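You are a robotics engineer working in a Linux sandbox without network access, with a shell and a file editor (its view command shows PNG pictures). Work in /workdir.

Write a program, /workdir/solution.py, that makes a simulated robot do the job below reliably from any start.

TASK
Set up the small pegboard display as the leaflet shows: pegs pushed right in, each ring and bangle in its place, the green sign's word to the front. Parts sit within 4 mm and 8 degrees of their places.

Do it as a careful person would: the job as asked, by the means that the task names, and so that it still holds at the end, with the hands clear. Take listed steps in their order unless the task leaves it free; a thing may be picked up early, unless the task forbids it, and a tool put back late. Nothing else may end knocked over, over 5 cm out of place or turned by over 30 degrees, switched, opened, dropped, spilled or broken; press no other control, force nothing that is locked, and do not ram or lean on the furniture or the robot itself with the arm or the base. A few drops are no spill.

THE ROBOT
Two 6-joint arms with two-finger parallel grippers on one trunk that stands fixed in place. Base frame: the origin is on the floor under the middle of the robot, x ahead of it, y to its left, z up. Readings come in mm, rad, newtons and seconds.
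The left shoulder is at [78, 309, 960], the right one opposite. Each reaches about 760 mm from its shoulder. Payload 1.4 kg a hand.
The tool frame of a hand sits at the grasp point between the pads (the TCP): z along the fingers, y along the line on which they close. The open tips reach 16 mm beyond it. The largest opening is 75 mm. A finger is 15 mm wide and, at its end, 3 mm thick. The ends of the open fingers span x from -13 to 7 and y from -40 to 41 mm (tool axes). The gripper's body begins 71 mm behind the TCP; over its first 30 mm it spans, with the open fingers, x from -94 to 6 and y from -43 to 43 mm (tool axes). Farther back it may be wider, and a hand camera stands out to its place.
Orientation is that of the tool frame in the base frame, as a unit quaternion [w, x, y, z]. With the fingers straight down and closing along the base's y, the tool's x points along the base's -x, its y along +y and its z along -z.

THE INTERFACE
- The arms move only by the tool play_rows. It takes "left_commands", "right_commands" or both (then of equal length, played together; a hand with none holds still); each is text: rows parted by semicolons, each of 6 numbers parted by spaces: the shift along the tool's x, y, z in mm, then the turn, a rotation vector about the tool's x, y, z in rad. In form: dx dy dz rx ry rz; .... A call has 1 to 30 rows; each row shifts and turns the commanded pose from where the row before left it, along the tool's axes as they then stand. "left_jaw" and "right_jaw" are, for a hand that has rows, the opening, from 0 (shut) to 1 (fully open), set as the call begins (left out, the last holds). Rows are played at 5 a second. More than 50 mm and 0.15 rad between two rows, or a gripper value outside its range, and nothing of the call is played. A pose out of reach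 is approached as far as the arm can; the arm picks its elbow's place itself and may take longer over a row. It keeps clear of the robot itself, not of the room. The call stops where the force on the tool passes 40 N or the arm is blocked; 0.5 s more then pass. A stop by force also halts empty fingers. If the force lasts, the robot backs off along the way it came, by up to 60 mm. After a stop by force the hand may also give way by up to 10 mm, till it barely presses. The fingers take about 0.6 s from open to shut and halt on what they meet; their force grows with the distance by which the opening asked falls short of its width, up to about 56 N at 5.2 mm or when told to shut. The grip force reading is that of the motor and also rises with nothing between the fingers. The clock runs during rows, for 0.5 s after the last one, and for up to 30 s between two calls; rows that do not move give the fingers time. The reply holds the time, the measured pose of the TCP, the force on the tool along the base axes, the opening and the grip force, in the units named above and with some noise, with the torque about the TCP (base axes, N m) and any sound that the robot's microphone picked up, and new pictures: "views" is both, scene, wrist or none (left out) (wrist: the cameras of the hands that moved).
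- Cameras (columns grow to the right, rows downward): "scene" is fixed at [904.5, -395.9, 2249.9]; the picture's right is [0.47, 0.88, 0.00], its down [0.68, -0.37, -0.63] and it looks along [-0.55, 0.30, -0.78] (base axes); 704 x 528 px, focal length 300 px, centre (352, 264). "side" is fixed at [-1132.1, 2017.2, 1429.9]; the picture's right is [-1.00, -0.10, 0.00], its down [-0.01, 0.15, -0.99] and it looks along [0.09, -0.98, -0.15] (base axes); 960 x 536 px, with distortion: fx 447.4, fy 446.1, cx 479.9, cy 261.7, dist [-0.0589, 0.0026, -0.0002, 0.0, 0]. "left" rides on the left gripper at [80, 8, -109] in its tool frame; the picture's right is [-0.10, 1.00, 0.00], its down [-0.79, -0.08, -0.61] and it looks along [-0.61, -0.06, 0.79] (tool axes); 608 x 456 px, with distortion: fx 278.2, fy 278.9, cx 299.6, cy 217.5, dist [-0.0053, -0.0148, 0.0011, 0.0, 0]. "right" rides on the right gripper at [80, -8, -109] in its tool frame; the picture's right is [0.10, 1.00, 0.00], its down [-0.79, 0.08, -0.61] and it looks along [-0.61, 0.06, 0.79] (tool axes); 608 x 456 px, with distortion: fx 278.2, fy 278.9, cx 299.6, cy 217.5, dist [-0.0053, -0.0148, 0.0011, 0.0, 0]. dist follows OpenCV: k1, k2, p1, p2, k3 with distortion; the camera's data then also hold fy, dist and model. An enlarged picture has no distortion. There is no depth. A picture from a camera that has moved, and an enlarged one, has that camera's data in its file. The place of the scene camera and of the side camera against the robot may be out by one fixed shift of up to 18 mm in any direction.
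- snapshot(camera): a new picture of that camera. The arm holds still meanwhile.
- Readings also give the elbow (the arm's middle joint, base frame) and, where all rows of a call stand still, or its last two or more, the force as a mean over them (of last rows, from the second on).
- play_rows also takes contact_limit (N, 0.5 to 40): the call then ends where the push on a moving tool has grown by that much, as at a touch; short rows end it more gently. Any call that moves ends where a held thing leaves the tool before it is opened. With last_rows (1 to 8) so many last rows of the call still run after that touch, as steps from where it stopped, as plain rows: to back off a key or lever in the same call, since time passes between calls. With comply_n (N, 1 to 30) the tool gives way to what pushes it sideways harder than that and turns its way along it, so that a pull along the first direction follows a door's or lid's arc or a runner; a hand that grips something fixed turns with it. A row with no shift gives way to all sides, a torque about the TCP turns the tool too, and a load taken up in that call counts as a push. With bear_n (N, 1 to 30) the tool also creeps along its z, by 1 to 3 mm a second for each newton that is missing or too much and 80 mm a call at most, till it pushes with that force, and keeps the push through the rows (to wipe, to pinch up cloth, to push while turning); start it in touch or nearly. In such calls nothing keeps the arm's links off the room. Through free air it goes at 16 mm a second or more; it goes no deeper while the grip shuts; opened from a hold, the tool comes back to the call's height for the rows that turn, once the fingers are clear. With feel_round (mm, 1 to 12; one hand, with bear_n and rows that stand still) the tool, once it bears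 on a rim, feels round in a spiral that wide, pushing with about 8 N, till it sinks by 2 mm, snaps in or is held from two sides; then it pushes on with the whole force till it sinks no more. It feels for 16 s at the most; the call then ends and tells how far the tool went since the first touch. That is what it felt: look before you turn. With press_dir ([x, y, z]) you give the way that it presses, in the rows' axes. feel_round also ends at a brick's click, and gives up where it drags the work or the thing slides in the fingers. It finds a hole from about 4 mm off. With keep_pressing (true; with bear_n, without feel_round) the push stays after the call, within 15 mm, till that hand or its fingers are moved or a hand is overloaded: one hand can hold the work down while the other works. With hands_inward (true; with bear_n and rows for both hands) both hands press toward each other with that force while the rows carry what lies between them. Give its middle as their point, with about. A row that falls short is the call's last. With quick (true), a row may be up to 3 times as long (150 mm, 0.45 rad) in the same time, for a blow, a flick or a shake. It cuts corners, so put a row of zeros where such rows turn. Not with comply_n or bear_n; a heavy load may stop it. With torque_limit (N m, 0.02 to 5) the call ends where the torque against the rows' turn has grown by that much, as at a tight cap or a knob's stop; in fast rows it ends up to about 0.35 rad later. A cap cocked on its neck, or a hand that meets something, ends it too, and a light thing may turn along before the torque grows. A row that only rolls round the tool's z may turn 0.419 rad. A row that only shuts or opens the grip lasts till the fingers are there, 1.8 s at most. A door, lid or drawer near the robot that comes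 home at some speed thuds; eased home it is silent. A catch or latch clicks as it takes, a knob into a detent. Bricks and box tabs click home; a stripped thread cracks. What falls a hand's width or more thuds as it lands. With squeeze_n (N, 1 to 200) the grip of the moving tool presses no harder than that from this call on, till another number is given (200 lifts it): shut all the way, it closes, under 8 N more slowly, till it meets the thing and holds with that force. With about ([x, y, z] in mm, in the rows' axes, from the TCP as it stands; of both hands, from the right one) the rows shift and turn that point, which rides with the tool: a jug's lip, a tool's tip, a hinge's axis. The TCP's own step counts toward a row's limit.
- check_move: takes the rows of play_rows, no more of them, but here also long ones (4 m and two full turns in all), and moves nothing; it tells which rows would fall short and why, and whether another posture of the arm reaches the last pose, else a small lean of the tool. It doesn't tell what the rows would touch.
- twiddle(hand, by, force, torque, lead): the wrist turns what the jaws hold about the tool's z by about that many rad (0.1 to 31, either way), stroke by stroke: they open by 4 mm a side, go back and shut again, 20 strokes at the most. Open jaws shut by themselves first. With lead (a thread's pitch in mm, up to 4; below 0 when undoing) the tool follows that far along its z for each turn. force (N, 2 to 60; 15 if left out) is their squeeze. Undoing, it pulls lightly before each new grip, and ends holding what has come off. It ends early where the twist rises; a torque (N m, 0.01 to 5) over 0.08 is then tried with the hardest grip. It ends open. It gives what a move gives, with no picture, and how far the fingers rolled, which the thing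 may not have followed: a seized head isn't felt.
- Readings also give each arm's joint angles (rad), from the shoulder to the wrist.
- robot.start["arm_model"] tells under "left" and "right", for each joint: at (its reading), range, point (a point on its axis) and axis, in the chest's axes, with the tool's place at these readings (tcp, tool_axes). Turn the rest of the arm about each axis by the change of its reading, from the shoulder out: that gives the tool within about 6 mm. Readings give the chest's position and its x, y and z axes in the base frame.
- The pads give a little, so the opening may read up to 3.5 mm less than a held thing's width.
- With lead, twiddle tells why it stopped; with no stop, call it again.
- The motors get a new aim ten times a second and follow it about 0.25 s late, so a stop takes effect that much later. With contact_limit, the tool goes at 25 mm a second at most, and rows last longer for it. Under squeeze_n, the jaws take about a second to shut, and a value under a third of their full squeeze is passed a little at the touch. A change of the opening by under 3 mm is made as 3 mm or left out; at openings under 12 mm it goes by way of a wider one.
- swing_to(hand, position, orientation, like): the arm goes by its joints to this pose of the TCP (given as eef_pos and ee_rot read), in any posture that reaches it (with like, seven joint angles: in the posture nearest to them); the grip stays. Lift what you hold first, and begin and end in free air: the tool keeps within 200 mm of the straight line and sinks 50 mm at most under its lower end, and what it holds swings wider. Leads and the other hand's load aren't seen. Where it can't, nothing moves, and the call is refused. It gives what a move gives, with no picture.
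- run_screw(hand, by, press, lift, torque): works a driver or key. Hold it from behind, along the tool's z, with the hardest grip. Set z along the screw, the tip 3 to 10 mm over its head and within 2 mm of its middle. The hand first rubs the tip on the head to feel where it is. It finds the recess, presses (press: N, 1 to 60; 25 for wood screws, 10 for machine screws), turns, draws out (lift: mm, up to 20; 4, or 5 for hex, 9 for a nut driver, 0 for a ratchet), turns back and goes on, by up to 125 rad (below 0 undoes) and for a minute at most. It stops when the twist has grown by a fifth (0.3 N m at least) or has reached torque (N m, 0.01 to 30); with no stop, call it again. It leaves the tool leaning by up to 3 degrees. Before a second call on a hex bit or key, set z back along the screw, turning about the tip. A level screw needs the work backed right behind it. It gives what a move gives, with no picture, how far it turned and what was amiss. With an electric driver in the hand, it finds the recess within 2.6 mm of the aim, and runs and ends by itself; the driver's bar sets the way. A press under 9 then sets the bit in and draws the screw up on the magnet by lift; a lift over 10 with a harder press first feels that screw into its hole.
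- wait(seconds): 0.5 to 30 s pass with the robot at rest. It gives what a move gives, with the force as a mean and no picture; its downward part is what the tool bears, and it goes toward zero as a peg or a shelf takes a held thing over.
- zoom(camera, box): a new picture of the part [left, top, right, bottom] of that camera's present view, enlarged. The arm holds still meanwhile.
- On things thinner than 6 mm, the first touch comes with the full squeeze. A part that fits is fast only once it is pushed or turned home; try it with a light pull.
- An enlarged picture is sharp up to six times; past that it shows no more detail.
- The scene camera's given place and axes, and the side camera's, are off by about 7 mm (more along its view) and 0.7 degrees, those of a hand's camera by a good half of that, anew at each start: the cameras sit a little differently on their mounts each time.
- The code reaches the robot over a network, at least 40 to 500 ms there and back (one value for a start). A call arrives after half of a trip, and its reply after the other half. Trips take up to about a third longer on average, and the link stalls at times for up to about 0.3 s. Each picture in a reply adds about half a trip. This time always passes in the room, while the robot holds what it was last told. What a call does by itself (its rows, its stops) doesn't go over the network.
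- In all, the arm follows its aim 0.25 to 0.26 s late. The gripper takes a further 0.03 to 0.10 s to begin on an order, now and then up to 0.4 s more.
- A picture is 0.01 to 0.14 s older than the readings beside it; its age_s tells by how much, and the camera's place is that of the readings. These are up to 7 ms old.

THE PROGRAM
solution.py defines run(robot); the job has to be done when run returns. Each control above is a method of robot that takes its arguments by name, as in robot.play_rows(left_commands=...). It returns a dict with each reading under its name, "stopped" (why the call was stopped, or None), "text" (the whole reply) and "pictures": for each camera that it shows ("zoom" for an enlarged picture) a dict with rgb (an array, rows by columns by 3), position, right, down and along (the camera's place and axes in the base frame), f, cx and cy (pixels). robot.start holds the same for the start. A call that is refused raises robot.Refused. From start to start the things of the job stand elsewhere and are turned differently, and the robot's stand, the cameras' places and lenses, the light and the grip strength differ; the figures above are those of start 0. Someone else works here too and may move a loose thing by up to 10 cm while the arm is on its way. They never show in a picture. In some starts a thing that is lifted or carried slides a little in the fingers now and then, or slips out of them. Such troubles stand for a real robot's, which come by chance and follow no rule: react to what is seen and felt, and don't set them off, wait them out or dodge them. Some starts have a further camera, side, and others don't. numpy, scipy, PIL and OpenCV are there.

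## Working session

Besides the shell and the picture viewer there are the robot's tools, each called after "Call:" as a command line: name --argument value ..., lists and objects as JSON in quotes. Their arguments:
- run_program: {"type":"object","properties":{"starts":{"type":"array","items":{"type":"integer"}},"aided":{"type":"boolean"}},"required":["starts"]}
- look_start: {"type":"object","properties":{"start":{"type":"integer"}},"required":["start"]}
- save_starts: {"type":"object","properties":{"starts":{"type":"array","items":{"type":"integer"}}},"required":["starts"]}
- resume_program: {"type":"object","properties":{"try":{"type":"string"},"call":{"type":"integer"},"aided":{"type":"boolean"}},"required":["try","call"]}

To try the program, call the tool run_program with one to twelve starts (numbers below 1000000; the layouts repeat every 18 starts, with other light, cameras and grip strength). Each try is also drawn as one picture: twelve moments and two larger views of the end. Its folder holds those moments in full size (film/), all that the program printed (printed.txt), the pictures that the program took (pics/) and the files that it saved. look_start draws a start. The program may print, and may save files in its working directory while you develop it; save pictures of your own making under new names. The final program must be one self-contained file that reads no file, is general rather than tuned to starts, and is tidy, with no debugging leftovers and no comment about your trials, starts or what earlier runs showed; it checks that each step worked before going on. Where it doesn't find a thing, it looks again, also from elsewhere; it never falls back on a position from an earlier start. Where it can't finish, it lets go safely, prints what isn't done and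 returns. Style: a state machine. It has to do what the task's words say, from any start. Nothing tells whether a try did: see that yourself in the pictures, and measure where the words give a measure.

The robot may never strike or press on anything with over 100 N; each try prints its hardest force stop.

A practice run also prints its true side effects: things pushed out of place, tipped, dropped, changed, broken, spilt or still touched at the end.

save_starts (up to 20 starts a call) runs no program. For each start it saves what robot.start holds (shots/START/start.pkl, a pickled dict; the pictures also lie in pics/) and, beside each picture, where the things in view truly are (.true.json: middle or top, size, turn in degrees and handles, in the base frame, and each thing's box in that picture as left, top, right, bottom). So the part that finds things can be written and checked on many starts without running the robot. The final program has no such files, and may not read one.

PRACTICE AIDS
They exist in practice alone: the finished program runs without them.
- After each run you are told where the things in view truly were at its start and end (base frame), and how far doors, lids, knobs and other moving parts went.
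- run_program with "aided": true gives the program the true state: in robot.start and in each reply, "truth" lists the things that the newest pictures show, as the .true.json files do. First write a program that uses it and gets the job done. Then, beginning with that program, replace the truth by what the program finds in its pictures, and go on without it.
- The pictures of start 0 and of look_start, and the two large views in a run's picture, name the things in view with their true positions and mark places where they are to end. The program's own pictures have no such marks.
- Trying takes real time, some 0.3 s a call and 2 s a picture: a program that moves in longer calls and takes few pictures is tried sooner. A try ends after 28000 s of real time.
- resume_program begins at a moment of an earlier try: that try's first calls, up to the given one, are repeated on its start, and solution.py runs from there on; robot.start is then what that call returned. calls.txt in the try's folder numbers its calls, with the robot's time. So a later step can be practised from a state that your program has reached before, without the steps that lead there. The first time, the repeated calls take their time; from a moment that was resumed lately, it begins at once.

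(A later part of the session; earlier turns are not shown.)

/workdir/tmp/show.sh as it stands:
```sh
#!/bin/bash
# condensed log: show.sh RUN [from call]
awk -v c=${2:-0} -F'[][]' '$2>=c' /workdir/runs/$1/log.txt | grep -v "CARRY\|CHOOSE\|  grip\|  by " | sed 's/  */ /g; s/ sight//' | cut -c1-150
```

```bash
cd /workdir; sed -n 1,380p dev/plan.py
```

```text
from find import *
from collections import Counter
#BEGIN


# ---------------------------------------------------------------- the things on the bench

SEAT = shift(8.25, 0, 106.5)
PEG_HOLES = [(3, 0), (3, 2), (2, 4), (0, 0), (0, 2), (0, 4)]
BANGLE_HOLES = {"orange": (0, 0), "teal": (0, 2), "pink": (0, 4), "purple": (2, 4)}
LYING = turn("y", 90)
SHELF_PLACE = shift(-35.5, 45, -44)
RECESSES = [shift(0, y, 28.5) for y in (36, -36)]
RING_PLACE = shift(z=10.0)
SIGN_PLACE = shift(z=125.8)


def peg_place(hole):
    return pose(p=HOLES[hole]) @ shift(x=-30.5) @ LYING


def bangle_place(colour):
    return pose(p=HOLES[BANGLE_HOLES[colour]]) @ shift(-35.5, 0, -25) @ LYING


class Thing:
    """A part of the kit. It rides on its carrier, which is an arm or another thing, or lies on the bench."""

    def __init__(self, kind, T):
        self.kind, self.carrier, self.local = kind, None, T
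        self.shape, self.colour = KINDS[kind][:2]
        self.family = "bangle" if self.shape is BANGLE else kind
        self.grip, self.seen, self.tried = None, 0, Counter()

    @property
    def pose(self):
        return self.local if self.carrier is None else self.carrier.pose @ self.local

    @property
    def holder(self):
        return self.carrier if isinstance(self.carrier, Arm) else None

    @property
    def toppled(self):
        return self.kind != "peg" and self.carrier is None and self.pose[2, 2] < 0.7

    @property
    def righting(self):
        """Whether the thing has fallen over, or is held as it was taken up after that."""
        return self.toppled or (self.holder is not None and self.grip in RIGHTING.get(self.family, ()))

    def put(self, T, carrier=None):
        self.carrier, self.local = carrier, T if carrier is None else inv(carrier.pose) @ T

    def held_by(self):
        """The grip as it has been measured."""
        return Grip(inv(self.local), self.grip.opening, self.grip.width, places=self.grip.places)

    def solids(self, T=None):
        T = self.pose if T is None else T
        slices = {"peg": [(0, 7.2, 39), (-35, 9, 4)], "cone": [(-14, 14, 10), (5, 11.6, 9), (19, 6.5, 5)]}
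        if self.kind in slices:
            return [Can(T @ shift(z=z), (r, r, h)) for z, r, h in slices[self.kind]]
        return [(Can if isinstance(self.shape, Turned) else Box)(T, self.shape.half)]

    def screens(self):
        """Solids that follow the thing's outline closely."""
        if self.kind == "cone":
            return [Can(self.pose @ shift(z=z), (r, r, 8)) for z, r in ((-16, 13.5), (0, 8.7), (16, 5.5))]
        if self.kind == "peg":
            return self.solids()
        if isinstance(self.shape, Turned):
            return [Can(self.pose, self.shape.half).bored(self.shape.bore)]
        return [Box(self.pose, self.shape.half - 1)]

    def balls(self, T=None):
        T = self.pose if T is None else T
        return Box(T, self.shape.half).balls(max(self.shape.half.min(), self.shape.half.max() / 7, 9.0))

    def likes(self, step=15):
        """Turns that leave the thing as it is."""
        if isinstance(self.shape, Turned):
            return np.array([turn("z", a) for a in range(0, 360, step)])
        return np.array([FLAT, turn("z", 180)] if self.kind in ("board", "shelf") else [FLAT])


class Clutter:
    """Unknown things beside the mat: a flat-topped mound, steep-sided or sloping, over a mask of the bench."""
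    ORIGIN = np.array([100.0, -700.0])
    GRID = ground(100, 1100, -700, 700, 4.0, TABLE)

    def __init__(self, mask, height, slope):
        inside, outside = (cv2.distanceTransform(np.uint8(m), cv2.DIST_L2, 5) * 4 for m in (mask, ~mask))
        self.away, self.top, self.slope = np.minimum(outside, 1e3) - inside, TABLE + height, np.radians(slope)
        self.low, self.high = np.array([0, -2e3, 0]), np.array([2e3, 2e3, self.top])

    def distance(self, points):
        cell = np.clip(((points[..., :2] - self.ORIGIN) / 4).round().astype(int), 0, np.array(self.away.shape) - 1)
        side = self.away[cell[..., 0], cell[..., 1]] * np.sin(self.slope) + (points[..., 2] - TABLE) * np.cos(self.slope)
        return np.maximum(side, points[..., 2] - self.top)


class Bench:
    """What is known of the work place. The things are listed in the order in which they are mounted."""

    def __init__(self, things, views):
        self.things = things
        self.foot, self.board, self.shelf, self.sign = (self.all(k)[0] for k in ("foot", "board", "shelf", "sign"))
        self.put_in_order()
        self.racked = B = self.board.pose
        self.rack = Box(moved(turn("z", yaw_of(B)), [*apply(B, [0, 0, -100])[:2], TABLE + 20]), (44, 63, 21))
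        self.cradle = self.cradle_under([peg.pose for peg in self.all("peg")])
        mat = votes(matted, Clutter.GRID, views, self.screens()) > 0.3
        for solid in self.solids(clutter=False):
            mat |= solid.distance(Clutter.GRID + 8 * UP) < (22 if solid.half.max() > 60 else 12)
        rest = cv2.morphologyEx(np.uint8(~mat), cv2.MORPH_OPEN, np.ones((4, 4), np.uint8))
        patches = cv2.connectedComponents(cv2.erode(1 - rest, np.ones((3, 3), np.uint8)), connectivity=4)[1]
        bench = patches == patches[tuple(np.int32((self.foot.pose[:2, 3] - Clutter.ORIGIN) / 4))]
        rest = cv2.dilate(np.uint8(bench), np.ones((3, 3), np.uint8)) == 0
        behind = Clutter.GRID[..., 0] > self.foot.pose[0, 3] + 70
        self.clutter = [Clutter(rest, 28, 90), Clutter(rest & behind, 230, 65)]

    def put_in_order(self):
        """The pegs nearest the display go first, before the upper ones hang over them; each cone gets the nearer ring."""
        pegs = sorted(self.all("peg"), key=lambda peg: -peg.pose[:2, 3] @ (1, 0.35))
        cones, rings = sorted(self.all("cone"), key=lambda cone: -cone.pose[1, 3]), self.all("ring")
        rings = min(rings, rings[::-1], key=lambda r: sum(np.sum((a.pose - b.pose)[:3, 3] ** 2) for a, b in zip(r, cones)))
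        self.things = [self.foot, self.board, *pegs, self.shelf, rings[0], cones[0], rings[1], cones[1],
                       *self.all("bangle"), self.sign]

    @staticmethod
    def cradle_under(pegs):
        axis = unit(np.median([T[:3, 2] for T in pegs], 0) * [1, 1, 0])
        frame = turn("z", np.degrees(np.arctan2(axis[1], axis[0])))
        places = apply(inv(frame), [T[:3, 3] for T in pegs])
        middle = [np.median(places[:, 0]) - 4, (places[:, 1].min() + places[:, 1].max()) / 2, TABLE + 8]
        return Box(frame @ pose(p=middle), (22, max(np.ptp(places[:, 1]) / 2 + 24, 115), 8))

    def all(self, family):
        return [t for t in self.things if t.family == family]

    def riders(self, thing):
        """The thing with all that rides on it."""
        return [thing] + [r for t in self.things if t.carrier is thing for r in self.riders(t)]

    def solids(self, *without, clutter=True):
        """All obstacles but for some things, their riders and what the hands hold."""
        skip = [r for t in list(without) + [t for t in self.things if t.holder] for r in self.riders(t)]
        found = [s for t in self.things if t not in skip for s in t.solids()]
        return found + [self.rack, self.cradle] + (self.clutter if clutter else [])

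    def screens(self, *without, size=60):
        """The robot's platform and the things from some size on, which may hide something from a camera."""
        return TRUNK[:1] + [s for t in self.things if t not in without and t.shape.half.max() > size for s in t.screens()]


# ---------------------------------------------------------------- ways to hold the things

FINGER = np.array([(6, -71), (6, 16), (-7, 16), (-21, -10), (-40, -34), (-63, -52)], float)


def section(pitch, depth):
    """Of a leaning finger: the height over the TCP and the extent of its cut at a depth above its lowest point."""
    x, _, z = apply(hand(0, pitch), np.insert(FINGER, 1, 0, axis=1)).T
    low = int(np.argmin(z))
    back = np.interp(z[low] + depth, z[low::-1], x[low::-1])
    front = np.interp(z[low] + depth, z[low:], x[low:])
    return z[low] + depth, max(back, x[low] - 16), front


class Grip:
    """A pose of the tool in a thing's frame, the opening to come with, the width to expect, and a cost."""

    def __init__(self, T, opening, width, cost=0.0, picks=True, places=True, squeeze=200):
        self.pose, self.opening, self.width, self.cost = T, opening, width, cost
        self.picks, self.places, self.squeeze = picks, places, squeeze


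def pinch(point, heading, pitch, depth):
    """The tool pose whose pads are centred on a point and reach by the depth below it."""
    height, back, front = section(pitch, depth)
    return pose(p=point) @ turn("z", heading) @ shift(-(back + front) / 2, 0, -height) @ hand(0, pitch)


def slot_depth(pitch):
    """How deep a leaning finger goes into the foot's slot before it comes near the walls."""
    return max(d for d in np.arange(3, 10, 0.25) if np.ptp(section(pitch, d)[1:]) < 15.2)


GRIPS = {
    "foot": [Grip(pinch((8.25, y, 17), h, p, slot_depth(p)), 34, 19.3, 0.6 + abs(p - 30) / 60)
             for y in (-140.3, 140.3) for h in (0, 180) for p in (0, 15, 30, 45, 52)]
    + [Grip(pinch((x, y, 11), h, p, 9), width + 12, width, abs(y) / 200 + abs(p - 30) / 60)
       for x, width in ((-31.8, 61.4), (40.1, 44.8)) for y in (0, -50, 50, -95, 95) for h in (-90, 90) for p in (15, 30, 45)],
    "board": [Grip(shift(0, y * side, 103.5) @ hand(-90 * side, p), 50, 18, (y / 35) ** 2 + abs(p - 45) / 40, side > 0)
              for side in (1, -1)
              for y, p in [(y, p) for y in (0, 12, 24, 36) for p in (30, 40, 48, 55)] + [(24, 62), (36, 62), (46, 69)]],
    "sign": [Grip(pinch((0, y * np.sign(h), 10), h, p, 12), 48, 31.5, abs(y) / 60 + abs(p - 35) / 50)
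             for y in (0, -22, -44) for h in (-90, 90) for p in (0, 20, 35, 45, 52)],
    "shelf": [Grip(pinch((0, y, 1), -90, p, 6.5), 64, 50, abs(y) / 100 + abs(p - 20) / 60, places=False)
              for y in (0, -45, 45) for p in (-15, 0, 20, 40)]
    + [Grip(shift(-8, 0, 0) @ hand(h, 90, r) @ shift(z=-8), 34, 17, abs(h) / 50, picks=False)
       for h in (0, -15, 15, -30, 30, -45, 45) for r in (-90, 90)]
    + [Grip(shift(-4, 63, 0) @ hand(h, 90, r) @ shift(z=-10), 34, 17, 1.0, picks=False)
       for h in (-75, -55, -35) for r in (-90, 90)],
    "peg": [Grip(inv(LYING) @ pinch((31.5, 0, 0), h, p, 7), 22, 9.8, abs(p) / 25 + h / 60, places=False)
            for h, p in [(0, p) for p in (-20, -10, 0, 10, 20, 30, 40)] + [(180, 10), (180, 35)]]
    + [Grip(shift(z=-34.5) @ turn("y", a) @ shift(z=-8), 30, 18, abs(a + 22) / 50, picks=False) for a in (-10, -21, -32, -43, -54)],
    "cone": [Grip(pinch((0, 0, -14.5), 0, p, 4.5), 40, 28, abs(abs(p) - 36) / 100) for p in (-42, -39, -36, -30, -20, 15, 30, 44)]
    + [Grip(pinch((0, 0, z + 3), 0, p, 3), 34, 21 - 0.54 * z, 1.5 + z / 8, places=False, squeeze=20)
       for z, p in ((-6, 44), (-6, 50), (0, 40), (0, 47), (0, 54), (6, 44), (6, 51), (6, 58), (10, 61))],
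    "ring": [Grip(pinch((0, 0, 0), 0, p, 3.2), 36, 22.7, abs(p - 22) / 40 + max(p - 30, 0) / 10) for p in (-12, 0, 12, 22, 30, 37, 45)],
    "bangle": [Grip(pinch((0, y, 0), 0, p, 5), 22, 6, abs(p - 15) / 50) for y in (-34, 34) for p in (-15, 0, 15, 30, 42)],
}
# For things that have fallen over.
RIGHTING = {
    "sign": [Grip(turn("y", a) @ pinch((0, y, 6), h, p, 10), width + 16, width, abs(p - 20) / 50, places=False)
             for a, width in ((90, 44.6), (180, 31.5), (270, 44.6)) for y in (-50, 50) for h in (-90, 90) for p in (0, 20, 40)],
    "shelf": [Grip(turn("y", 180) @ g.pose, g.opening, g.width, g.cost, places=False) if g.picks else g for g in GRIPS["shelf"]],
    "cone": [Grip(shift(z=-16) @ hand(0, p) @ shift(z=-10), 40, 27.5, places=False) for p in (-69, -63, -57, 64, 70, 76)],
    "ring": [Grip(hand(0, p) @ shift(z=-12), 36, 22.7, places=False) for p in (-80, -70, 70, 80, 90)],
}
# Round things that are being righted are let go leaning on their rims, by these angles, and then fall upright.
LEANS = {"cone": (-24, -18, 18, 24), "ring": (-48, -38, 38, 48)}
ABOVE = [(0, 0, 24), (0, 0, 58)]
BACK = [(30, 0, 0), (48, 0, 22)]


class Station:
    """Where a thing lies or is to go: its poses, and the shifts by which it leaves them, the nearest first.

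    The empty hand leaves by the hovers: each goes back along the fingers, toward the robot, and up.
    A thing that is put in aslant also passes through a tilt."""

    def __init__(self, poses, way, hovers=ABOVE, costs=0.0, tilt=None):
        self.poses, self.way, self.hovers = np.reshape(poses, (-1, 4, 4)), np.array(way, float), hovers
        self.costs, self.tilts = costs + np.zeros(len(self.poses)), [] if tilt is None else [tilt]

    def stops(self, tool):
        """All poses through which a tool passes, its pose at the station first."""
        return np.array([tool, *self.backed(tool)] + [T @ tool for T in [pose(p=d) for d in self.way] + self.tilts])

    def backed(self, tool):
        """Tool poses drawn back from the thing."""
        poses = np.array([tool] * len(self.hovers))
        for T, (back, near, up) in zip(poses, self.hovers):
            T[..., :3, 3] += [-near, 0, up] - back * T[..., :3, 2]
        return poses


def lying(thing, T=None):
    """The station from which a thing is picked up."""
    T = thing.pose if T is None else T
    if thing.kind == "peg":
        place = np.maximum(T[:3, 3], [-np.inf, -np.inf, TABLE + 9.5])
        return Station(moved(turn("z", np.degrees(np.arctan2(T[1, 2], T[0, 2]))) @ LYING, place), [20 * UP, 55 * UP])
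    if thing.kind == "board":
        return Station(T @ thing.likes(), [42 * UP, 52 * UP], [(0, 0, 34), (0, 10, 50)])
    return Station(T @ thing.likes(), [20 * UP, 60 * UP])


def resting(thing, T):
    """The station at which a thing is set down at T."""
    station = lying(thing, T)
    if not thing.righting or thing.kind not in LEANS:
        return station
    rims = [(shift(np.sign(a) * thing.shape.r[0], 0, thing.shape.z[0]), a) for a in LEANS[thing.kind]]
    return Station([station.poses @ rim @ turn("y", a) @ inv(rim) for rim, a in rims], station.way)


def side_of(T):
    """1 if the display at T is turned so that the left arm reaches along its top, -1 if the right arm does."""
    return 1 if yaw_of(T) > -14 else -1


def destination(thing, T, board):
    """The station of a thing's place T in a display whose board has the given pose."""
    front, up = -board[:3, 0], board[:3, 2]
    if thing.kind == "board":
        tilt = T @ shift(z=-82) @ turn("x", -3 * side_of(T)) @ turn("y", -10) @ shift(z=117) @ inv(T)
        return Station(T, [38 * up, 50 * up + 25 * front], [(0, 0, 32), (10, 20, 42)], tilt=tilt)
    if thing.kind == "sign":
        tilt = T @ shift(z=-4) @ turn("y", -13) @ shift(z=22) @ inv(T)
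        return Station(T, [20 * up, 28 * up + 20 * front], [(0, 0, 20), (10, 6, 30)], tilt=tilt)
    poses, costs = T @ thing.likes(5 if thing.holder else 15), 0.0
    if thing.kind == "ring":
        return Station(poses, [26 * UP, 45 * UP], [(0, 0, 24), (0, 0, 45)])
    if thing.family == "bangle":
        # A peg droops in its hole, and so does what hangs on it.
        poses = shift(*T[:3, 3] - UP) @ pose(rot(-0.05 * board[:3, 1])) @ shift(*-T[:3, 3]) @ poses
        poses = np.vstack([poses, poses @ turn("x", 180)])
    if thing.kind == "shelf":
        # A level hand is hard to come by, so the shelf may come down with its front edge a little higher.
        tilts, edge = np.array([0, 3, 6]), pose(board[:3, :3], T[:3, 3] - 25 * front)
        poses, costs = np.vstack([edge @ turn("y", a) @ inv(edge) @ poses for a in tilts]), np.repeat(tilts / 10, 2)
    way = {"peg": [(22, 0), (36, 14)], "shelf": [(0, 14), (14, 45)], "cone": [(0, 9), (32, 11)],
           "bangle": [(0, 9), (52, 10)]}[thing.family]
    return Station(poses, [a * front + b * up for a, b in way], BACK, costs)


def source(bench, thing):
    """The station from which a thing is taken, and the grips for that."""
    if thing.toppled:
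        return lying(thing), RIGHTING[thing.family]
    if thing.carrier is None:
        return lying(thing), [g for g in GRIPS[thing.family] if g.picks and (g.places or len(bench.riders(thing)) == 1)]
    return destination(thing, thing.pose, bench.board.pose), [g for g in GRIPS[thing.family] if g.places]


def stretch(q):
    """Cost of a nearly straight elbow, with which small moves turn out badly."""
    return 5 * np.maximum(1.05 - q[..., 2], 0) + 1.2 * np.maximum(1.35 - q[..., 2], 0)


def rate(arm, grips, station, solids, ease=0.0):
    """Cost of each grip (rows) at each pose of a station (columns); infinite where it cannot be used.

    With an ease of 1 no margins are left."""
    tools = station.poses[None] @ np.array([g.pose for g in grips])[:, None]
    costs = np.full(tools.shape[:2], np.inf)
    index = np.argwhere(arm.room(arm.solve(tools)) > 0.03 * (1 - ease))
    if not len(index):
        return costs
    tools = tools[tuple(index.T)]
    stops = station.stops(tools)
    q = arm.solve(stops)
    room = arm.room(q).min(0) + 0.035 * ease
    screens = TRUNK[:1] + [solid for solid in solids if type(solid) is Box and solid.half.max() > 115]
    blind = hidden((stops[1] @ arm.mount)[:, :3, 3], station.poses[index[:, 1], :3, 3] + [-15, 0, 8], screens)
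    good = (room > 0.02) & (np.abs(q - q[0]).max((0, 2)) < 0.75)
    for opening in {g.opening for g in grips}:
        chosen = good & (np.array([g.opening for g in grips])[index[:, 0]] == opening)
        if chosen.any():
            free = arm.clearance(q[:, chosen], solids, opening, np.zeros((0, 4))) + 2.5 * ease
            tight = 2.5 / np.maximum(free[0] + 1.5, 0.1) + 4 / np.maximum(free[1:].min(0) + 1.5, 0.1)
            cost = 0.08 / room[chosen] + tight + 0.15 * np.abs(q[0, chosen, 5]) + stretch(q[0, chosen]) + blind[chosen]
            costs[tuple(index[chosen].T)] = np.where(free.min(0) > 0.5, cost, np.inf)
    return costs + station.costs + np.array([g.cost for g in grips])[:, None]


# ---------------------------------------------------------------- from hand to hand

def ball_gap(a, r, b, s):
    """Least distance between two sets of spheres (..., n, 3)."""
    square = (a ** 2).sum(-1)[..., None] + (b ** 2).sum(-1)[..., None, :] - 2 * a @ np.swapaxes(b, -1, -2)
    return (np.sqrt(np.maximum(square, 0)) - r[:, None] - s).min((-1, -2))


def hands_gap(gap, other_gap, other):
    """Least distance between two hands with these openings; other is the second one's pose in the first one's frame."""
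    a, b = hand_balls(gap), hand_balls(other_gap)
    return ball_gap(a[:, :3], a[:, 3], apply(other, b[:, :3]), b[:, 3])


def easy_postures(arm):
    """Joint angles with much room that have the tool over the middle of the bench."""
    q = np.random.default_rng(0).uniform(LOW + 0.25, HIGH - 0.25, (600000, 6)) * [0.6, 1, 1, 1, 1, 1]
    p = np.vstack([forward(arm.base, part)[:, :3, 3].copy() for part in np.split(q, 60)])
    q = q[np.all((p > [250, -170, 860]) & (p < [480, 170, 1080]), 1)]
    return q[arm.room(q) > 0.2]


def upright_postures(arm, grip, ys):
    """Joint angles that hold the board upright over the bench."""
    poses = [moved(turn("z", yaw), [x, y, z]) for x in range(320, 600, 40) for y in ys for z in (915, 945)
             for yaw in range(0, 360, 10)]
    q = arm.solve(np.array(poses) @ grip.pose)
    return q[arm.room(q) > 0.1]


def meeting(giver, first, second, thing, solids):
    """The best way for the other hand to take a thing by the second grip: cost, the giver's posture, the thing's like."""
    taker, best = giver.other, (np.inf, None, None)
    mine, theirs = hand_balls(first.opening), hand_balls(second.opening)
    postures = upright_postures(giver, first, range(-160, 161, 40)) if thing.kind == "board" else giver.postures
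    tools = forward(giver.base, postures)
    for like in thing.likes()[::2 if thing.kind == "peg" else 1]:
        rel = inv(first.pose) @ like @ second.pose
        moments = [(first.width, second.opening, rel @ shift(z=-d)) for d in (0, 12, 25, 55)]
        moments += [(first.opening, second.width, shift(z=d) @ rel) for d in (0, 12, 25, 55)]
```

```bash
cd /workdir; sed -n 381,730p dev/plan.py
```

```text
        apart = min(hands_gap(*moment) for moment in moments)
        if apart < 2.5:
            continue
        stops = np.array([tools @ rel, tools @ rel @ shift(z=-55)])
        q = taker.solve(stops)
        room = np.minimum(taker.room(q).min(0), giver.room(giver.solve(tools @ shift(z=-55))))
        cost = 0.15 / np.maximum(room, 1e-3) + 8 / apart + (tools[:, 2, 3] - 860) / 300 + np.abs(tools[:, 0, 3] - 380) / 300
        order = np.argsort(cost)[:150]
        order = order[(room[order] > 0.1) & (cost[order] < best[0])]
        if not len(order):
            continue
        load = thing.balls(inv(first.pose))
        free = np.minimum(giver.clearance(postures[order], solids, first.opening, load),
                          taker.clearance(q[:, order], solids, second.opening, load[:0]).min(0))
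        a, r = arm_balls(giver.base, postures[order], mine)
        b, s = arm_balls(taker.base, q[0, order], theirs)
        free = np.minimum(free, np.minimum(ball_gap(a[:, :10], r[:10], b, s), ball_gap(a, r, b[:, :10], s[:10])) - 15)
        if np.any(free > 22):
            k = order[np.argmax(free > 22)]
            best = (cost[k], postures[k], like)
    return best


# ---------------------------------------------------------------- planning a transfer

def ringing(bench, arms, cone, poses, solids):
    """Cost of putting its ring on a cone that stands at each of some poses."""
    ring, costs = bench.things[bench.things.index(cone) - 1], []
    station = Station([T @ RING_PLACE @ ring.likes(30) for T in poses], [45 * UP])
    for arm in arms:
        fetching = min(rate(arm, GRIPS["ring"], Station(ring.pose @ ring.likes(30), [20 * UP]), []).min(), 3)
        costs.append(rate(arm, GRIPS["ring"], station, solids).min(0).reshape(len(poses), -1).min(1) + fetching / 2)
    return np.min(costs, 0)


class Transfer:
    """Ways to bring a thing to a station: directly, from hand to hand, or by setting it down in between.

    The solids are those of the moment; later are those that will be there when it goes on from a rest."""

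    def __init__(self, bench, arms, thing, goal, later=None, ease=0.0, final=True):
        self.bench, self.arms, self.thing, self.goal, self.ease, self.final = bench, arms, thing, goal, ease, final
        self.solids = bench.solids(thing)
        self.later = self.solids if later is None else later
        self.known = {}

    def placing(self, arm, grips):
        return np.where([[g.places or not self.final] for g in grips], rate(arm, grips, self.goal, self.later, self.ease), np.inf)

    def handing(self, arm, grip):
        """The best handover to a grip that places the thing: cost, the giver's posture, the taker's grip, its like."""
        seconds = [g for g in GRIPS[self.thing.family] if (self.thing.righting if g.picks else self.final)]
        if arm not in self.known:
            self.known[arm] = self.placing(arm.other, seconds).min(1) + self.wear(arm.other, seconds) if seconds else []
        costs, best = self.known[arm], (np.inf, None, None, None)
        for k in np.argsort(costs):
            if costs[k] + 1.5 < best[0]:
                cost, posture, like = meeting(arm, grip, seconds[k], self.thing, self.later)
                if cost + costs[k] < best[0]:
                    best = (cost + costs[k], posture, seconds[k], like)
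        return best

    def wear(self, arm, grips):
        """Grips that have been tried on the thing give way to others."""
        return np.array([0.5 * self.thing.tried[arm, grip] for grip in grips])

    def onward(self, arm, grips, spent):
        """Cost of finishing from each grip without setting the thing down; hopeless ones are left out."""
        costs = self.placing(arm, grips).min(1)
        for k in np.argsort(spent):
            if np.isinf(costs[k]) and spent[k] + 3 < np.min(spent + costs):
                costs[k] = self.handing(arm, grips[k])[0] + 1
        return costs

    def going_on(self, poses):
        """Cost of taking the thing up from each of some poses on the bench and mounting it."""
        thing, bench = self.thing, self.bench
        stations = [lying(thing, T) for T in poses]
        station = Station([s.poses for s in stations], stations[0].way, stations[0].hovers)
        grips = [g for g in GRIPS[thing.family] if g.picks and (g.places or thing.kind != "cone")]
        costs = np.full(len(poses), np.inf)
        for arm in self.arms:
            picks = rate(arm, grips, station, self.later).reshape(len(grips), len(poses), -1).min(2)
            costs = np.minimum(costs, (picks + np.minimum(self.onward(arm, grips, picks.min(1)), 12)[:, None]).min(0))
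        if thing.kind == "cone" and len(bench.riders(thing)) == 1:
            costs += ringing(bench, self.arms, thing, poses, self.later)
        return costs

    def by_rest(self, keep_out=None):
        """The transfer to a free place on the bench; each place has the cost of going on from there.

        A place from which it cannot go on, or at which it cannot stay, may still bring it nearer to a good one."""
        spots = free_spots(self.thing, self.solids + self.later + (keep_out or []), self.bench.foot.pose)
        if not spots:
            raise Trouble("there is no free place for the %s" % self.thing.kind)
        costs = np.minimum(self.going_on(spots), 30)
        spots += free_spots(self.thing, self.solids, self.bench.foot.pose) if keep_out else []
        places, stations = np.array(spots)[:, :3, 3], [resting(self.thing, T) for T in spots]
        detours = np.linalg.norm(places[:, None] - places[:len(costs)], axis=2) / 60 + 8 * (1 - np.eye(len(spots), len(costs)))
        costs = np.repeat(np.min(costs + detours, 1), len(stations[0].poses))
        rests = Station([s.poses for s in stations], stations[0].way, stations[0].hovers, costs)
        return Transfer(self.bench, self.arms, self.thing, rests, ease=self.ease, final=False)

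    def can_take(self):
        start, grips = source(self.bench, self.thing)
        return any(np.isfinite(rate(arm, grips, start, self.solids, self.ease).min()) for arm in self.arms)

    def pick(self):
        """The best first grip: cost, arm, grip and the number of the thing's pose."""
        (start, grips), best = source(self.bench, self.thing), (np.inf, None, None, None)
        for arm in self.arms:
            picks = rate(arm, grips, start, self.solids, self.ease)
            spent = picks.min(1) + self.wear(arm, grips)
            if np.isinf(spent.min()) or any(t.holder is arm for t in self.bench.things):
                continue
            costs = spent + self.onward(arm, grips, spent)
            k = int(np.argmin(costs))
            if costs[k] < best[0]:
                best = (costs[k], arm, grips[k], int(picks[k].argmin()))
        return best


def free_spots(thing, solids, foot):
    """Poses on the free mat, spread over the part of the bench that the arms reach."""
    way, height = (LYING, 9.0) if thing.kind == "peg" else (FLAT, KINDS[thing.kind][2][0][1])
    yaws = {"sign": (90, 65, 115, 0, 180), "shelf": (90, 45, 135, 0), "peg": (0,)}.get(thing.kind, (0,))
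    grid = ground(230, 720, -460, 480, 14.0, TABLE + height).reshape(-1, 3)
    spots = []
    for yaw in yaws:
        balls = thing.balls(turn("z", yaw) @ way)
        free = least_distance(grid[:, None] + balls[:, :3], balls[:, 3], solids)
        ahead = Box(foot @ shift(x=-160), (110, 130, 100)).distance(grid) < 0
        cost = np.where(free > 9, 40 / np.maximum(free, 1) + ahead + np.linalg.norm(grid - thing.pose[:3, 3], axis=1) / 500, np.inf)
        for _ in range(40 // len(yaws)):
            k = int(np.argmin(cost))
            if np.isinf(cost[k]):
                break
            spots.append(moved(turn("z", yaw) @ way, grid[k]))
            cost[np.linalg.norm(grid - grid[k], axis=1) < 40] = np.inf
    return spots


# ---------------------------------------------------------------- where the foot has to stand

RIM = np.array([(x, y, 0) for x in np.linspace(-62.5, 62.5, 9) for y in np.linspace(-150, 150, 21)
                if abs(x) > 62 or abs(y) > 149])
# The cost of moving a thing aside, and the cost of taking it up from which on it counts as shut in.
BOTHER, SHUT_IN = {"sign": 2.5, "shelf": 2.0, "peg": 5.0}, 3.5


def spot_of(T):
    return np.array([T[0, 3], T[1, 3], yaw_of(T)])


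def standing(spots):
    """Poses of the foot at spots (x, y, yaw in degrees)."""
    x, y, a = np.moveaxis(np.asarray(spots, float), -1, 0)
    c, s, o = np.cos(np.radians(a)), np.sin(np.radians(a)), 0 * a
    return np.stack([c, -s, o, x, s, c, o, y, o, o, o + 1, o + TABLE + 17, o, o, o, o + 1], -1).reshape(a.shape + (4, 4))


def spot_gap(a, b):
    return np.r_[b[:2] - a[:2], (b[2] - a[2] + 180) % 360 - 180]


def sweep(a, b):
    """Spots on the straight way from a to b, both included."""
    way = spot_gap(a, b)
    return a + np.linspace(0, way, int(max(np.linalg.norm(way[:2]) / 8, abs(way[2]) / 3)) + 2)


def drifted(F):
    """Where the foot may get to while the board is worked into its slot."""
    return F @ shift(-11, 8 * side_of(F)) @ turn("z", 1.5 * side_of(F))


def display(bench, F):
    """The things in the leaflet's order, each with its place when the foot stands at F."""
    B = F @ SEAT
    return ([(bench.board, B)] + [(peg, B @ peg_place(hole)) for peg, hole in zip(bench.all("peg"), PEG_HOLES)]
            + [(bench.shelf, B @ SHELF_PLACE)]
            + [(cone, B @ SHELF_PLACE @ T) for cone, T in zip(bench.all("cone"), RECESSES)]
            + [(t, B @ bangle_place(t.kind)) for t in bench.all("bangle")] + [(bench.sign, B @ SIGN_PLACE)])


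def board_grips(bench, arm):
    """The grips by which an arm has the board, or can lift it from its rack, or else can take it over."""
    if bench.board.holder is arm:
        return [bench.board.held_by()]
    costs = rate(arm, GRIPS["board"], lying(bench.board), []).min(1)
    lifting = [g for g, cost in zip(GRIPS["board"], costs) if g.picks and np.isfinite(cost)]
    return lifting if lifting and not bench.board.holder else [g for g in GRIPS["board"] if not g.picks]


def later(bench, feet, thing, gone=()):
    """The solids that will be there when a thing's turn comes, for some poses that the foot may then have."""
    earlier = bench.things[:bench.things.index(thing)]
    mounted = [(t, T) for F in feet for t, T in [(bench.foot, F)] + display(bench, F) if t in earlier]
    return [s for t, T in mounted for s in t.solids(T)] + bench.solids(thing, *earlier, *gone)


def taking(bench, arms, F, thing, gone=()):
    """Cost of taking a thing up when its turn comes, if the board is put into the foot at F."""
    solids = later(bench, [F, drifted(F)], thing, gone)
    return min(rate(arm, source(bench, thing)[1], lying(thing), solids).min() for arm in arms)


def awkwardness(bench, arms, F, gone=()):
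    """Cost of building the display with the foot at F: for the parts that are hard to mount and those it shuts in."""
    total, loose = 0.0, bench.things[2:]
    hard = [bench.board, bench.shelf, *bench.all("cone"), bench.all("bangle")[-1], bench.sign]
    for thing in hard[::-1]:
        grips, users, feet = [g for g in GRIPS[thing.family] if g.places], arms, [F, drifted(F)]
        if thing is bench.board:
            users, feet = [arm for arm in arms if arm.sign == side_of(F)], [F]
            grips = board_grips(bench, users[0])
        costs = []
        for S in feet:
            station, solids = destination(thing, dict(display(bench, S))[thing], S @ SEAT), later(bench, [S], thing, loose)
            costs.append(min(rate(arm, grips, station, solids).min() for arm in users))
        total += max(costs) * (1.0 if thing in (bench.board, bench.sign) else 0.6)
        if np.isinf(total):
            return total
    for thing in loose:
        if thing not in gone and Box(F, FOOT.half).distance(thing.pose[:3, 3]) < 130:
            total += BOTHER.get(thing.kind, 1.2) * np.clip((taking(bench, arms, F, thing, gone) - 1.5) / (SHUT_IN - 1.5), 0, 1)
    return total


def reach_costs(bench, lead, spots):
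    """For many spots of the foot: how near sign, board, cone and shelf are to the limits of the arms' reach."""
    total, F = np.zeros(len(spots)), standing(spots[0])
    for thing, T, grips, users in (
            (bench.sign, SIGN_PLACE, GRIPS["sign"], [lead]), (bench.board, FLAT, board_grips(bench, lead), [lead]),
            (bench.all("cone")[0], SHELF_PLACE @ RECESSES[lead.sign > 0], GRIPS["cone"][:2], [lead]),
            (bench.shelf, SHELF_PLACE, [g for g in GRIPS["shelf"] if g.places], [lead, lead.other])):
        station, left = destination(thing, F @ SEAT @ T, F @ SEAT), np.isfinite(total)
        tools = station.poses[None] @ np.array([g.pose for g in grips])[:, None]
        stops = (standing(spots[left]) @ inv(F))[:, None, None, None] @ station.stops(tools)[[0, 1, -2, -1]]
        costs = []
        for arm in users:
            q = arm.solve(stops)
            room = slack(q - arm.offset).min(1) - 0.04
            cost = 0.12 / np.abs(room) + stretch(q[:, 0]) + station.costs + np.array([[g.cost] for g in grips])
            costs.append(np.where(room > 0, cost, np.inf).min((1, 2), initial=np.inf))
        total[left] += np.min(costs, 0)
    return total


def in_the_way(bench, gaps, margin, gone=()):
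    """Cost of clearing each of many ways of the foot, and which ways each thing blocks.

    gaps tells the distances of the ways from a list of solids."""
    fixed = gaps([bench.rack, bench.cradle] + bench.clutter[:1] + bench.board.solids())
    cost = np.where(fixed > margin - 4, 6 / np.maximum(fixed, 1), np.inf)
    blockers = {}
    for thing in bench.things[2:]:
        if thing not in gone:
            gap = gaps(thing.solids())
            blockers[thing] = gap < margin
            cost += np.where(gap < margin, BOTHER.get(thing.kind, 1.2), 0.3 * (gap < 20))
    return cost, blockers


def rim_gaps(ways):
    """Gives the least distances from some solids that the foot has on each of some ways of spots."""
    T = standing(ways)
    points = (RIM @ np.swapaxes(T[..., :3, :3], -1, -2) + T[..., None, :3, 3] - 11 * UP).reshape(len(ways), -1, 3)
    return lambda solids: least_distance(points, np.zeros(points.shape[1]), solids)


def slide_gaps(start, goals):
    return rim_gaps(start + (goals - start)[:, None] * np.linspace(0.15, 1, 7)[:, None])


def turning_place(bench, here):
    """The best spot for turning the foot round, and the things that are in the way of that."""
    spots = np.array([(x, y, here[2]) for x in np.arange(500, 680, 6.0) for y in here[1] + np.arange(-150, 151, 10.0)])
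    middles, slides = standing(spots)[:, None, :3, 3] - 11 * UP, slide_gaps(here, spots)

    def gaps(solids):
        return np.minimum(slides(solids), np.min([s.distance(middles)[:, 0] for s in solids], 0) - np.hypot(62.5, 150))

    cost, blockers = in_the_way(bench, gaps, 12)
    cost += np.linalg.norm(spots[:, :2] - here[:2], axis=1) / 150 + np.abs(spots[:, 0] - 560) / 60
    k = int(np.argmin(cost))
    if np.isinf(cost[k]):
        raise Trouble("there is no room to turn the foot round")
    return spots[k], [t for t in blockers if blockers[t][k]]


def foot_plan(bench, lead, reluctance):
    """The spots through which to slide the foot so that an arm can take the lead in building the display.

    There are none if sliding gains less than the reluctance; where no place will do, the result is None."""
    arms, start = [lead, lead.other], spot_of(bench.foot.pose)
    corners, gone = [], []
    if abs(start[2]) > 75:
        centre, gone = turning_place(bench, start)
        start = np.r_[centre[:2], 24.0 * lead.sign]
        corners = [centre, start]
    goals = np.array([(x, y, a * lead.sign) for x in np.arange(476, 680, 8.0) for y in start[1] + np.arange(-135, 136, 15.0)
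                      for a in np.arange(-4, 45, 4.0) if side_of(turn("z", a * lead.sign)) == lead.sign])
    reach = reach_costs(bench, lead, goals)
    if np.isinf(reach).all():
        return None
    goals, reach = goals[np.isfinite(reach)], reach[np.isfinite(reach)]
    cost, blockers = in_the_way(bench, slide_gaps(start, goals), 10, gone)
    cost += np.linalg.norm((goals - start) / [150, 150, 60], axis=1)
    best, promise = (np.inf if corners else awkwardness(bench, arms, bench.foot.pose) - reluctance, []), cost + reach
    for _ in range(45):
        if np.isinf(promise.min(initial=np.inf)):
            break
        k = int(np.argmin(promise))
        moved_off = gone + [t for t in blockers if blockers[t][k]]
        total = cost[k] + awkwardness(bench, arms, standing(goals[k]), moved_off)
        best = min(best, (total, corners + [goals[k]]), key=lambda b: b[0])
        # The next trials go elsewhere, the more so the worse this one is.
        nearness = np.exp(-np.sum(((goals - goals[k]) / [14, 28, 6]) ** 2, 1))
        promise += nearness * (0.3 + (min(total - best[0], 3) if np.isfinite(total) else 3))
        promise[k] = np.inf
    return best[1] if np.isfinite(best[0]) else None


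def stroke(bench, arms, way):
    """The arm and grip that slide the foot farthest along a way of spots, and how many of the spots that takes."""
    solids, grips, feet = bench.solids(bench.foot), GRIPS["foot"], standing(way)
    best = (np.inf, None, None, 0)
    for arm in [a for a in arms if not any(t.holder is a for t in bench.things)]:
        starts = rate(arm, grips, Station(feet[0], [0 * UP]), solids)[:, 0]
        for grip, cost in zip(grips, starts):
            if np.isinf(cost):
                continue
            tools = feet @ grip.pose
            q = arm.solve(np.array([tools, shift(z=26) @ tools, shift(z=58) @ tools]))
            room = arm.room(q).min(0)
            good = (room > 0.04) & (arm.clearance(q, solids, grip.opening).min(0) > 4)
            good[1:] &= np.abs(np.diff(q[0], axis=0)).max(1) < 0.25
            n = int(np.argmin(np.r_[good, False]))
            if n > 1:
                cost += 0.08 / room[:n].min() + (2 + 5 * (1 - n / len(way))) * (n < len(way))
                best = min(best, (cost, arm, grip, n), key=lambda b: b[0])
    return best[1:]
```

```bash
cd /workdir; bash tmp/show.sh 068_start113 600 | head -90; cat tmp/lg.py
```

```text
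[601] board sup 0.97/0.95 n 120 d [ 0.3 -0.2 0. ] [-0. -0. -0.1] err [ 0.5 -1.2 -1.1]
[601] peg held sup 0.79/0.98 n 135 d [ 0.1 -0. -0. ] [-0. 0.2 0. ] err [ 1.4 -1. -0.4]
[604] board sup 0.98/0.95 n 131 d [-0.5 -0.1 0. ] [ 0. -0. -0.] err [ 0. -1.3 -1. ]
[604] peg held sup 0.79/0.97 n 134 d [-0. -0. -0.] [ 0. -0.1 -0. ] err [ 1.1 -2. -0.5]
[607] settle 0.54 in 3
[610] board sup 0.97/0.98 n 122 d [ 0.9 0.5 -0.3] [-0.1 0.1 0.1] err [ 0.9 -0.7 -0.4]
[610] peg held sup 0.86/0.92 n 115 d [0. 0.1 0.1] [-0.4 0.1 0. ] err [ 1.8 -0.6 -0.6]
[610] sunk 6.3 [0.15 0.17 6.33] tilt [0.1 0.5]
[613] board sup 0.97/0.97 n 121 d [ 0. -0.1 -0. ] [-0. -0. 0.] err [ 0.9 -0.8 -1.4]
[613] peg held sup 0.87/0.95 n 107 d [-0.2 0. 0.1] [-0.1 -0.2 0. ] err [ 2.1 -1.2 -0.2]
[613] sunk 14.3 [-0.17 0.25 14.88] tilt [-0.1 -0.1]
[615] PRESS peg 1346s
[619] settle 0.79 in 2
[622] CHECK peg 1356s
[624] board sup 0.95/0.94 n 116 d [-1.9 -2.6 0.5] [-0. 0. -0.2] err [-0.9 -3.4 0.2]
[624] peg sup 0.80/0.87 n 166 d [ 0.4 0.5 -1. ] [ 0.5 -2. -0.8] err [-0.4 -3.5 0.1]
[624] misfit 1.2 mm 2.2 deg [ 0.57 0.36 -1.01]
[624] PICK shelf 1357s
[628] shelf sup 0.94/0.91 n 204 d [ 1.9 -0.1 -1. ] [-0.2 0. 0.3] err [ 2. -0.3 -0.7]
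[631] shelf sup 0.96/0.95 n 204 d [ 0.1 -0.2 0.2] [-0.1 -0.1 -0.2] err [ 2.1 -0.6 -0.6]
[633] settle 0.92 in 1
[638] shelf held sup 0.95/0.95 n 166 d [-0.2 0.2 -0.3] [-0.1 0.3 0.5] err [ 2. 0.7 -0.6]
[638] HAND_OVER shelf 1374s
[641] shelf held sup 0.92/0.91 n 168 d [ 0.2 -0. -0.2] [ 0.1 -0.1 0. ] err [-0.9 -2. 0.3]
[645] shelf held sup 0.82/0.82 n 249 d [ 2.8 -0.7 0.3] [ 0.6 0.1 -0.1] err [0.7 0.1 1.1]
[647] settle 0.95 in 1
[654] shelf held sup 0.94/0.98 n 131 d [-0.1 0.1 0.4] [-0.1 -0.1 -0.4] err [ 0.8 -0.3 0.9]
[654] PLACE shelf 1410s
[658] board sup 0.95/0.97 n 117 d [ 1.4 3.7 -0.3] [0.2 0.3 0.3] err [ 0.4 0.3 -0.2]
[658] shelf held sup 0.94/0.98 n 131 d [-0. 0.3 0.1] [-0.4 -0. 0.1] err [ 0.4 -0.1 -1.2]
[661] board sup 0.96/0.97 n 139 d [-0.1 -0.6 -0.2] [-0. 0.1 -0. ] err [ 0.3 -0.3 -0.4]
[661] shelf held sup 0.89/0.89 n 131 d [-0. -0.4 -0.1] [ 0.3 -0. -0.2] err [ 0.5 -0.1 -0.7]
[664] settle 0.40 in 2
[671] settle 0.42 in 7
[674] settle 0.95 in 3
[678] CHECK shelf 1448s
[680] board sup 0.99/0.97 n 143 d [-2.2 2. 0.1] [ 0.3 -0.6 0.2] err [-0.9 1.6 -1.3]
[680] shelf sup 0.92/0.90 n 220 d [ 0.2 -0.1 -1.9] [ 0.9 -2.7 -0.2] err [-0.9 1.9 -1.3]
[680] misfit 1.9 mm 2.9 deg [ 0.17 -0.16 -1.91]
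[680] PICK cone 1452s
[684] cone sup 0.99/0.95 n 112 d [ 0.6 0.7 -0.6] [-0. -0.1 0.1] err [ 0.7 1. -1. ]
[687] cone sup 0.97/1.00 n 104 d [-0.1 0.2 0.1] [-0. -0.1 0.1] err [ 0.6 1.2 -0.8]
[694] settle 1.19 in 6
[699] cone held sup 0.05/0.96 n 73 d [-0.2 0.2 -0.2] [-0. -1.8 0. ] err [0.7 1.4 0.1]
[699] PLACE cone 1478s
[703] cone held sup 1.00/1.00 n 73 d [ 0. -0.1 0.1] [-0. -0.3 0. ] err [-0.3 0.5 0.4]
[706] cone held sup 1.00/1.00 n 73 d [ 0. 0.1 -0.1] [-0. -0.2 0. ] err [-0.7 0.5 0.4]
[708] settle 1.41 in 2
[710] cone held sup 1.00/1.00 n 72 d [ 0. 0. -0.1] [ 0. 0. -0.] err [-0.9 -0. -0. ]
[714] settle 0.45 in 3
[717] settle 1.68 in 3
[723] cone sup 0.97/0.91 n 113 d [ 1.1 -1.2 0.7] [ 0.2 0.3 -0. ] err [-0.1 -0.4 0.7]
[723] PICK ring 1508s
[727] ring sup 0.99/0.99 n 135 d [ 0.8 -0.2 0.6] [-0.3 -0.7 -0.5] err [ 0.3 -0.6 0.9]
[730] ring sup 0.95/0.94 n 132 d [-0.7 0.5 0.2] [-0.3 -0.7 -0.6] err [-0.4 -0.1 1.1]
[733] settle 0.75 in 2
[738] ring held sup 0.94/0.97 n 70 d [-0.3 0.3 0.5] [ 0.4 -0.4 -0.2] err [ 0.5 -0.5 0.9]
[738] PLACE ring 1523s
[741] cone sup 1.00/0.97 n 92 d [-1.6 1.3 0.1] [ 0. -0.1 -0. ] err [-1.8 0.9 0.8]
[741] ring held sup 0.93/0.93 n 68 d [ 0.1 -0.1 0. ] [ 0.1 0.1 -0.1] err [-1.5 0. 0.6]
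[744] cone sup 0.94/0.87 n 89 d [-0.1 -0.8 0.3] [ 0.1 -0. -0. ] err [-1.9 0.1 1.1]
[744] ring held sup 0.96/0.96 n 69 d [-0. 0. -0.] [ 0. -0. -0.] err [-0.9 0.2 0.9]
[746] settle 0.98 in 2
[748] cone sup 0.93/0.88 n 86 d [ 1.2 -0.8 0. ] [ 0.1 -0. -0. ] err [-0.7 -0.7 1.1]
[748] ring held sup 0.94/0.94 n 70 d [-0. -0. -0.] [-0.1 0. 0.1] err [ 0.4 -0.2 0.1]
[751] settle 0.67 in 2
[756] settle 0.69 in 5
[762] settle 0.53 in 6
[765] settle 0.44 in 3
[770] CHECK ring 1562s
[772] cone sup 0.87/0.87 n 168 d [-0.5 -1.8 -0.6] [-0.1 0.1 0.1] err [0.8 0.5 0.5]
[772] ring sup 0.95/0.94 n 105 d [ 0.1 0.3 -0.5] [-0.7 0.6 0. ] err [0.9 0.8 0. ]
[772] misfit 0.6 mm 0.9 deg [ 0.1 0.3 -0.47]
[772] PICK cone 1563s
[777] cone sup 0.82/0.82 n 116 d [ 0.4 -0.6 0.5] [-0.2 0. 0.1] err [ 1.2 -0.1 1. ]
[780] cone sup 0.95/0.95 n 132 d [-0.2 -0.1 0.4] [-0.3 0. 0.1] err [ 1. -0.2 1.4]
[783] settle 1.00 in 2
[788] cone held sup 0.91/0.91 n 96 d [ 0. 0.6 -0.4] [ 0.2 0.2 -0. ] err [ 0.6 -0.6 1.8]
[788] PLACE cone 1581s
[792] board sup 0.83/0.84 n 81 d [ 1.9 -2.5 0.8] [-0.1 -0.2 -0.1] err [ 1. -0.8 -0.5]
[792] shelf sup 0.87/0.74 n 166 d [-0.3 0. -0.2] [-0.4 0.3 -0.4] err [ 0.9 -0.5 -0.9]
[792] cone held sup 0.90/0.90 n 96 d [-0.3 -0.3 0.9] [0.4 0.4 0.4] err [ 0.8 -0.6 0.8]
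[795] board sup 0.96/0.96 n 68 d [0.2 0. 0.1] [-0. 0. 0.] err [ 1.2 -0.8 -0.4]
[795] shelf sup 0.95/0.90 n 77 d [0.3 0.3 0.2] [ 0.4 -0.4 0.2] err [ 1.3 -0.2 -0.5]
[795] cone held sup 0.94/0.94 n 67 d [ 0.2 0.2 -0.6] [-0.7 -0.6 -0.6] err [ 0.6 -0.3 1.3]
[798] settle 0.31 in 2
[800] settle 0.50 in 2
[803] settle 1.38 in 3
[808] CHECK cone 1620s
[811] board sup 0.94/0.96 n 125 d [0.3 0.3 0.4] [-0.2 0.2 -0. ] err [ 1.4 -0.5 -0.1]
"offline access to a run: job state at a mark and arm poses at calls"
import sys; sys.path.insert(0,'/workdir/dev')
from dbg import *
import os
def at(run,call):
    f='/workdir/runs/'+run
    m=max(int(x[:-4]) for x in os.listdir(f+'/marks') if int(x[:-4])<=call)
    j,state,E,start=unmark(f,m); return j,state,E,m
def replay(run,c0,c1):
    j,state,E,m=at(run,c0)
    for e in pickle.load(open('/workdir/runs/%s/log.pkl'%run,'rb')):
        if m<e['n']<=c1:
            if 'left_eef_pos' in e['r']:
                for a in j.arms: a.update(e['r'])
            if e['n']>=c0: yield e,j

def sighting(path):
    d=pickle.load(open(path,'rb')); v=d['view']; v.rgb=cv2.imdecode(v.rgb,1); v.open=v.free(); return d
def views_of(run):
    f='/workdir/runs/'+run; log=pickle.load(open(f+'/log.pkl','rb')); pics=sorted(glob.glob(f+'/pics/*.json'),key=lambda p:int(os.path.basename(p).split('_')[0]))
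    shots=[e for e in log if e['name'] in('zoom','snapshot')]; out={}
    for e,p in zip(shots,pics[-len(shots):]):
        for e2,j in replay(run,e['n']-1,e['n']): pass
        d=json.load(open(p)); d['rgb']=cv2.imread(p[:-4]+'png')[...,::-1]
        out[e['n']]=View(next(a for a in j.arms if a.name==e['kw']['camera']),d),j
    return out
```

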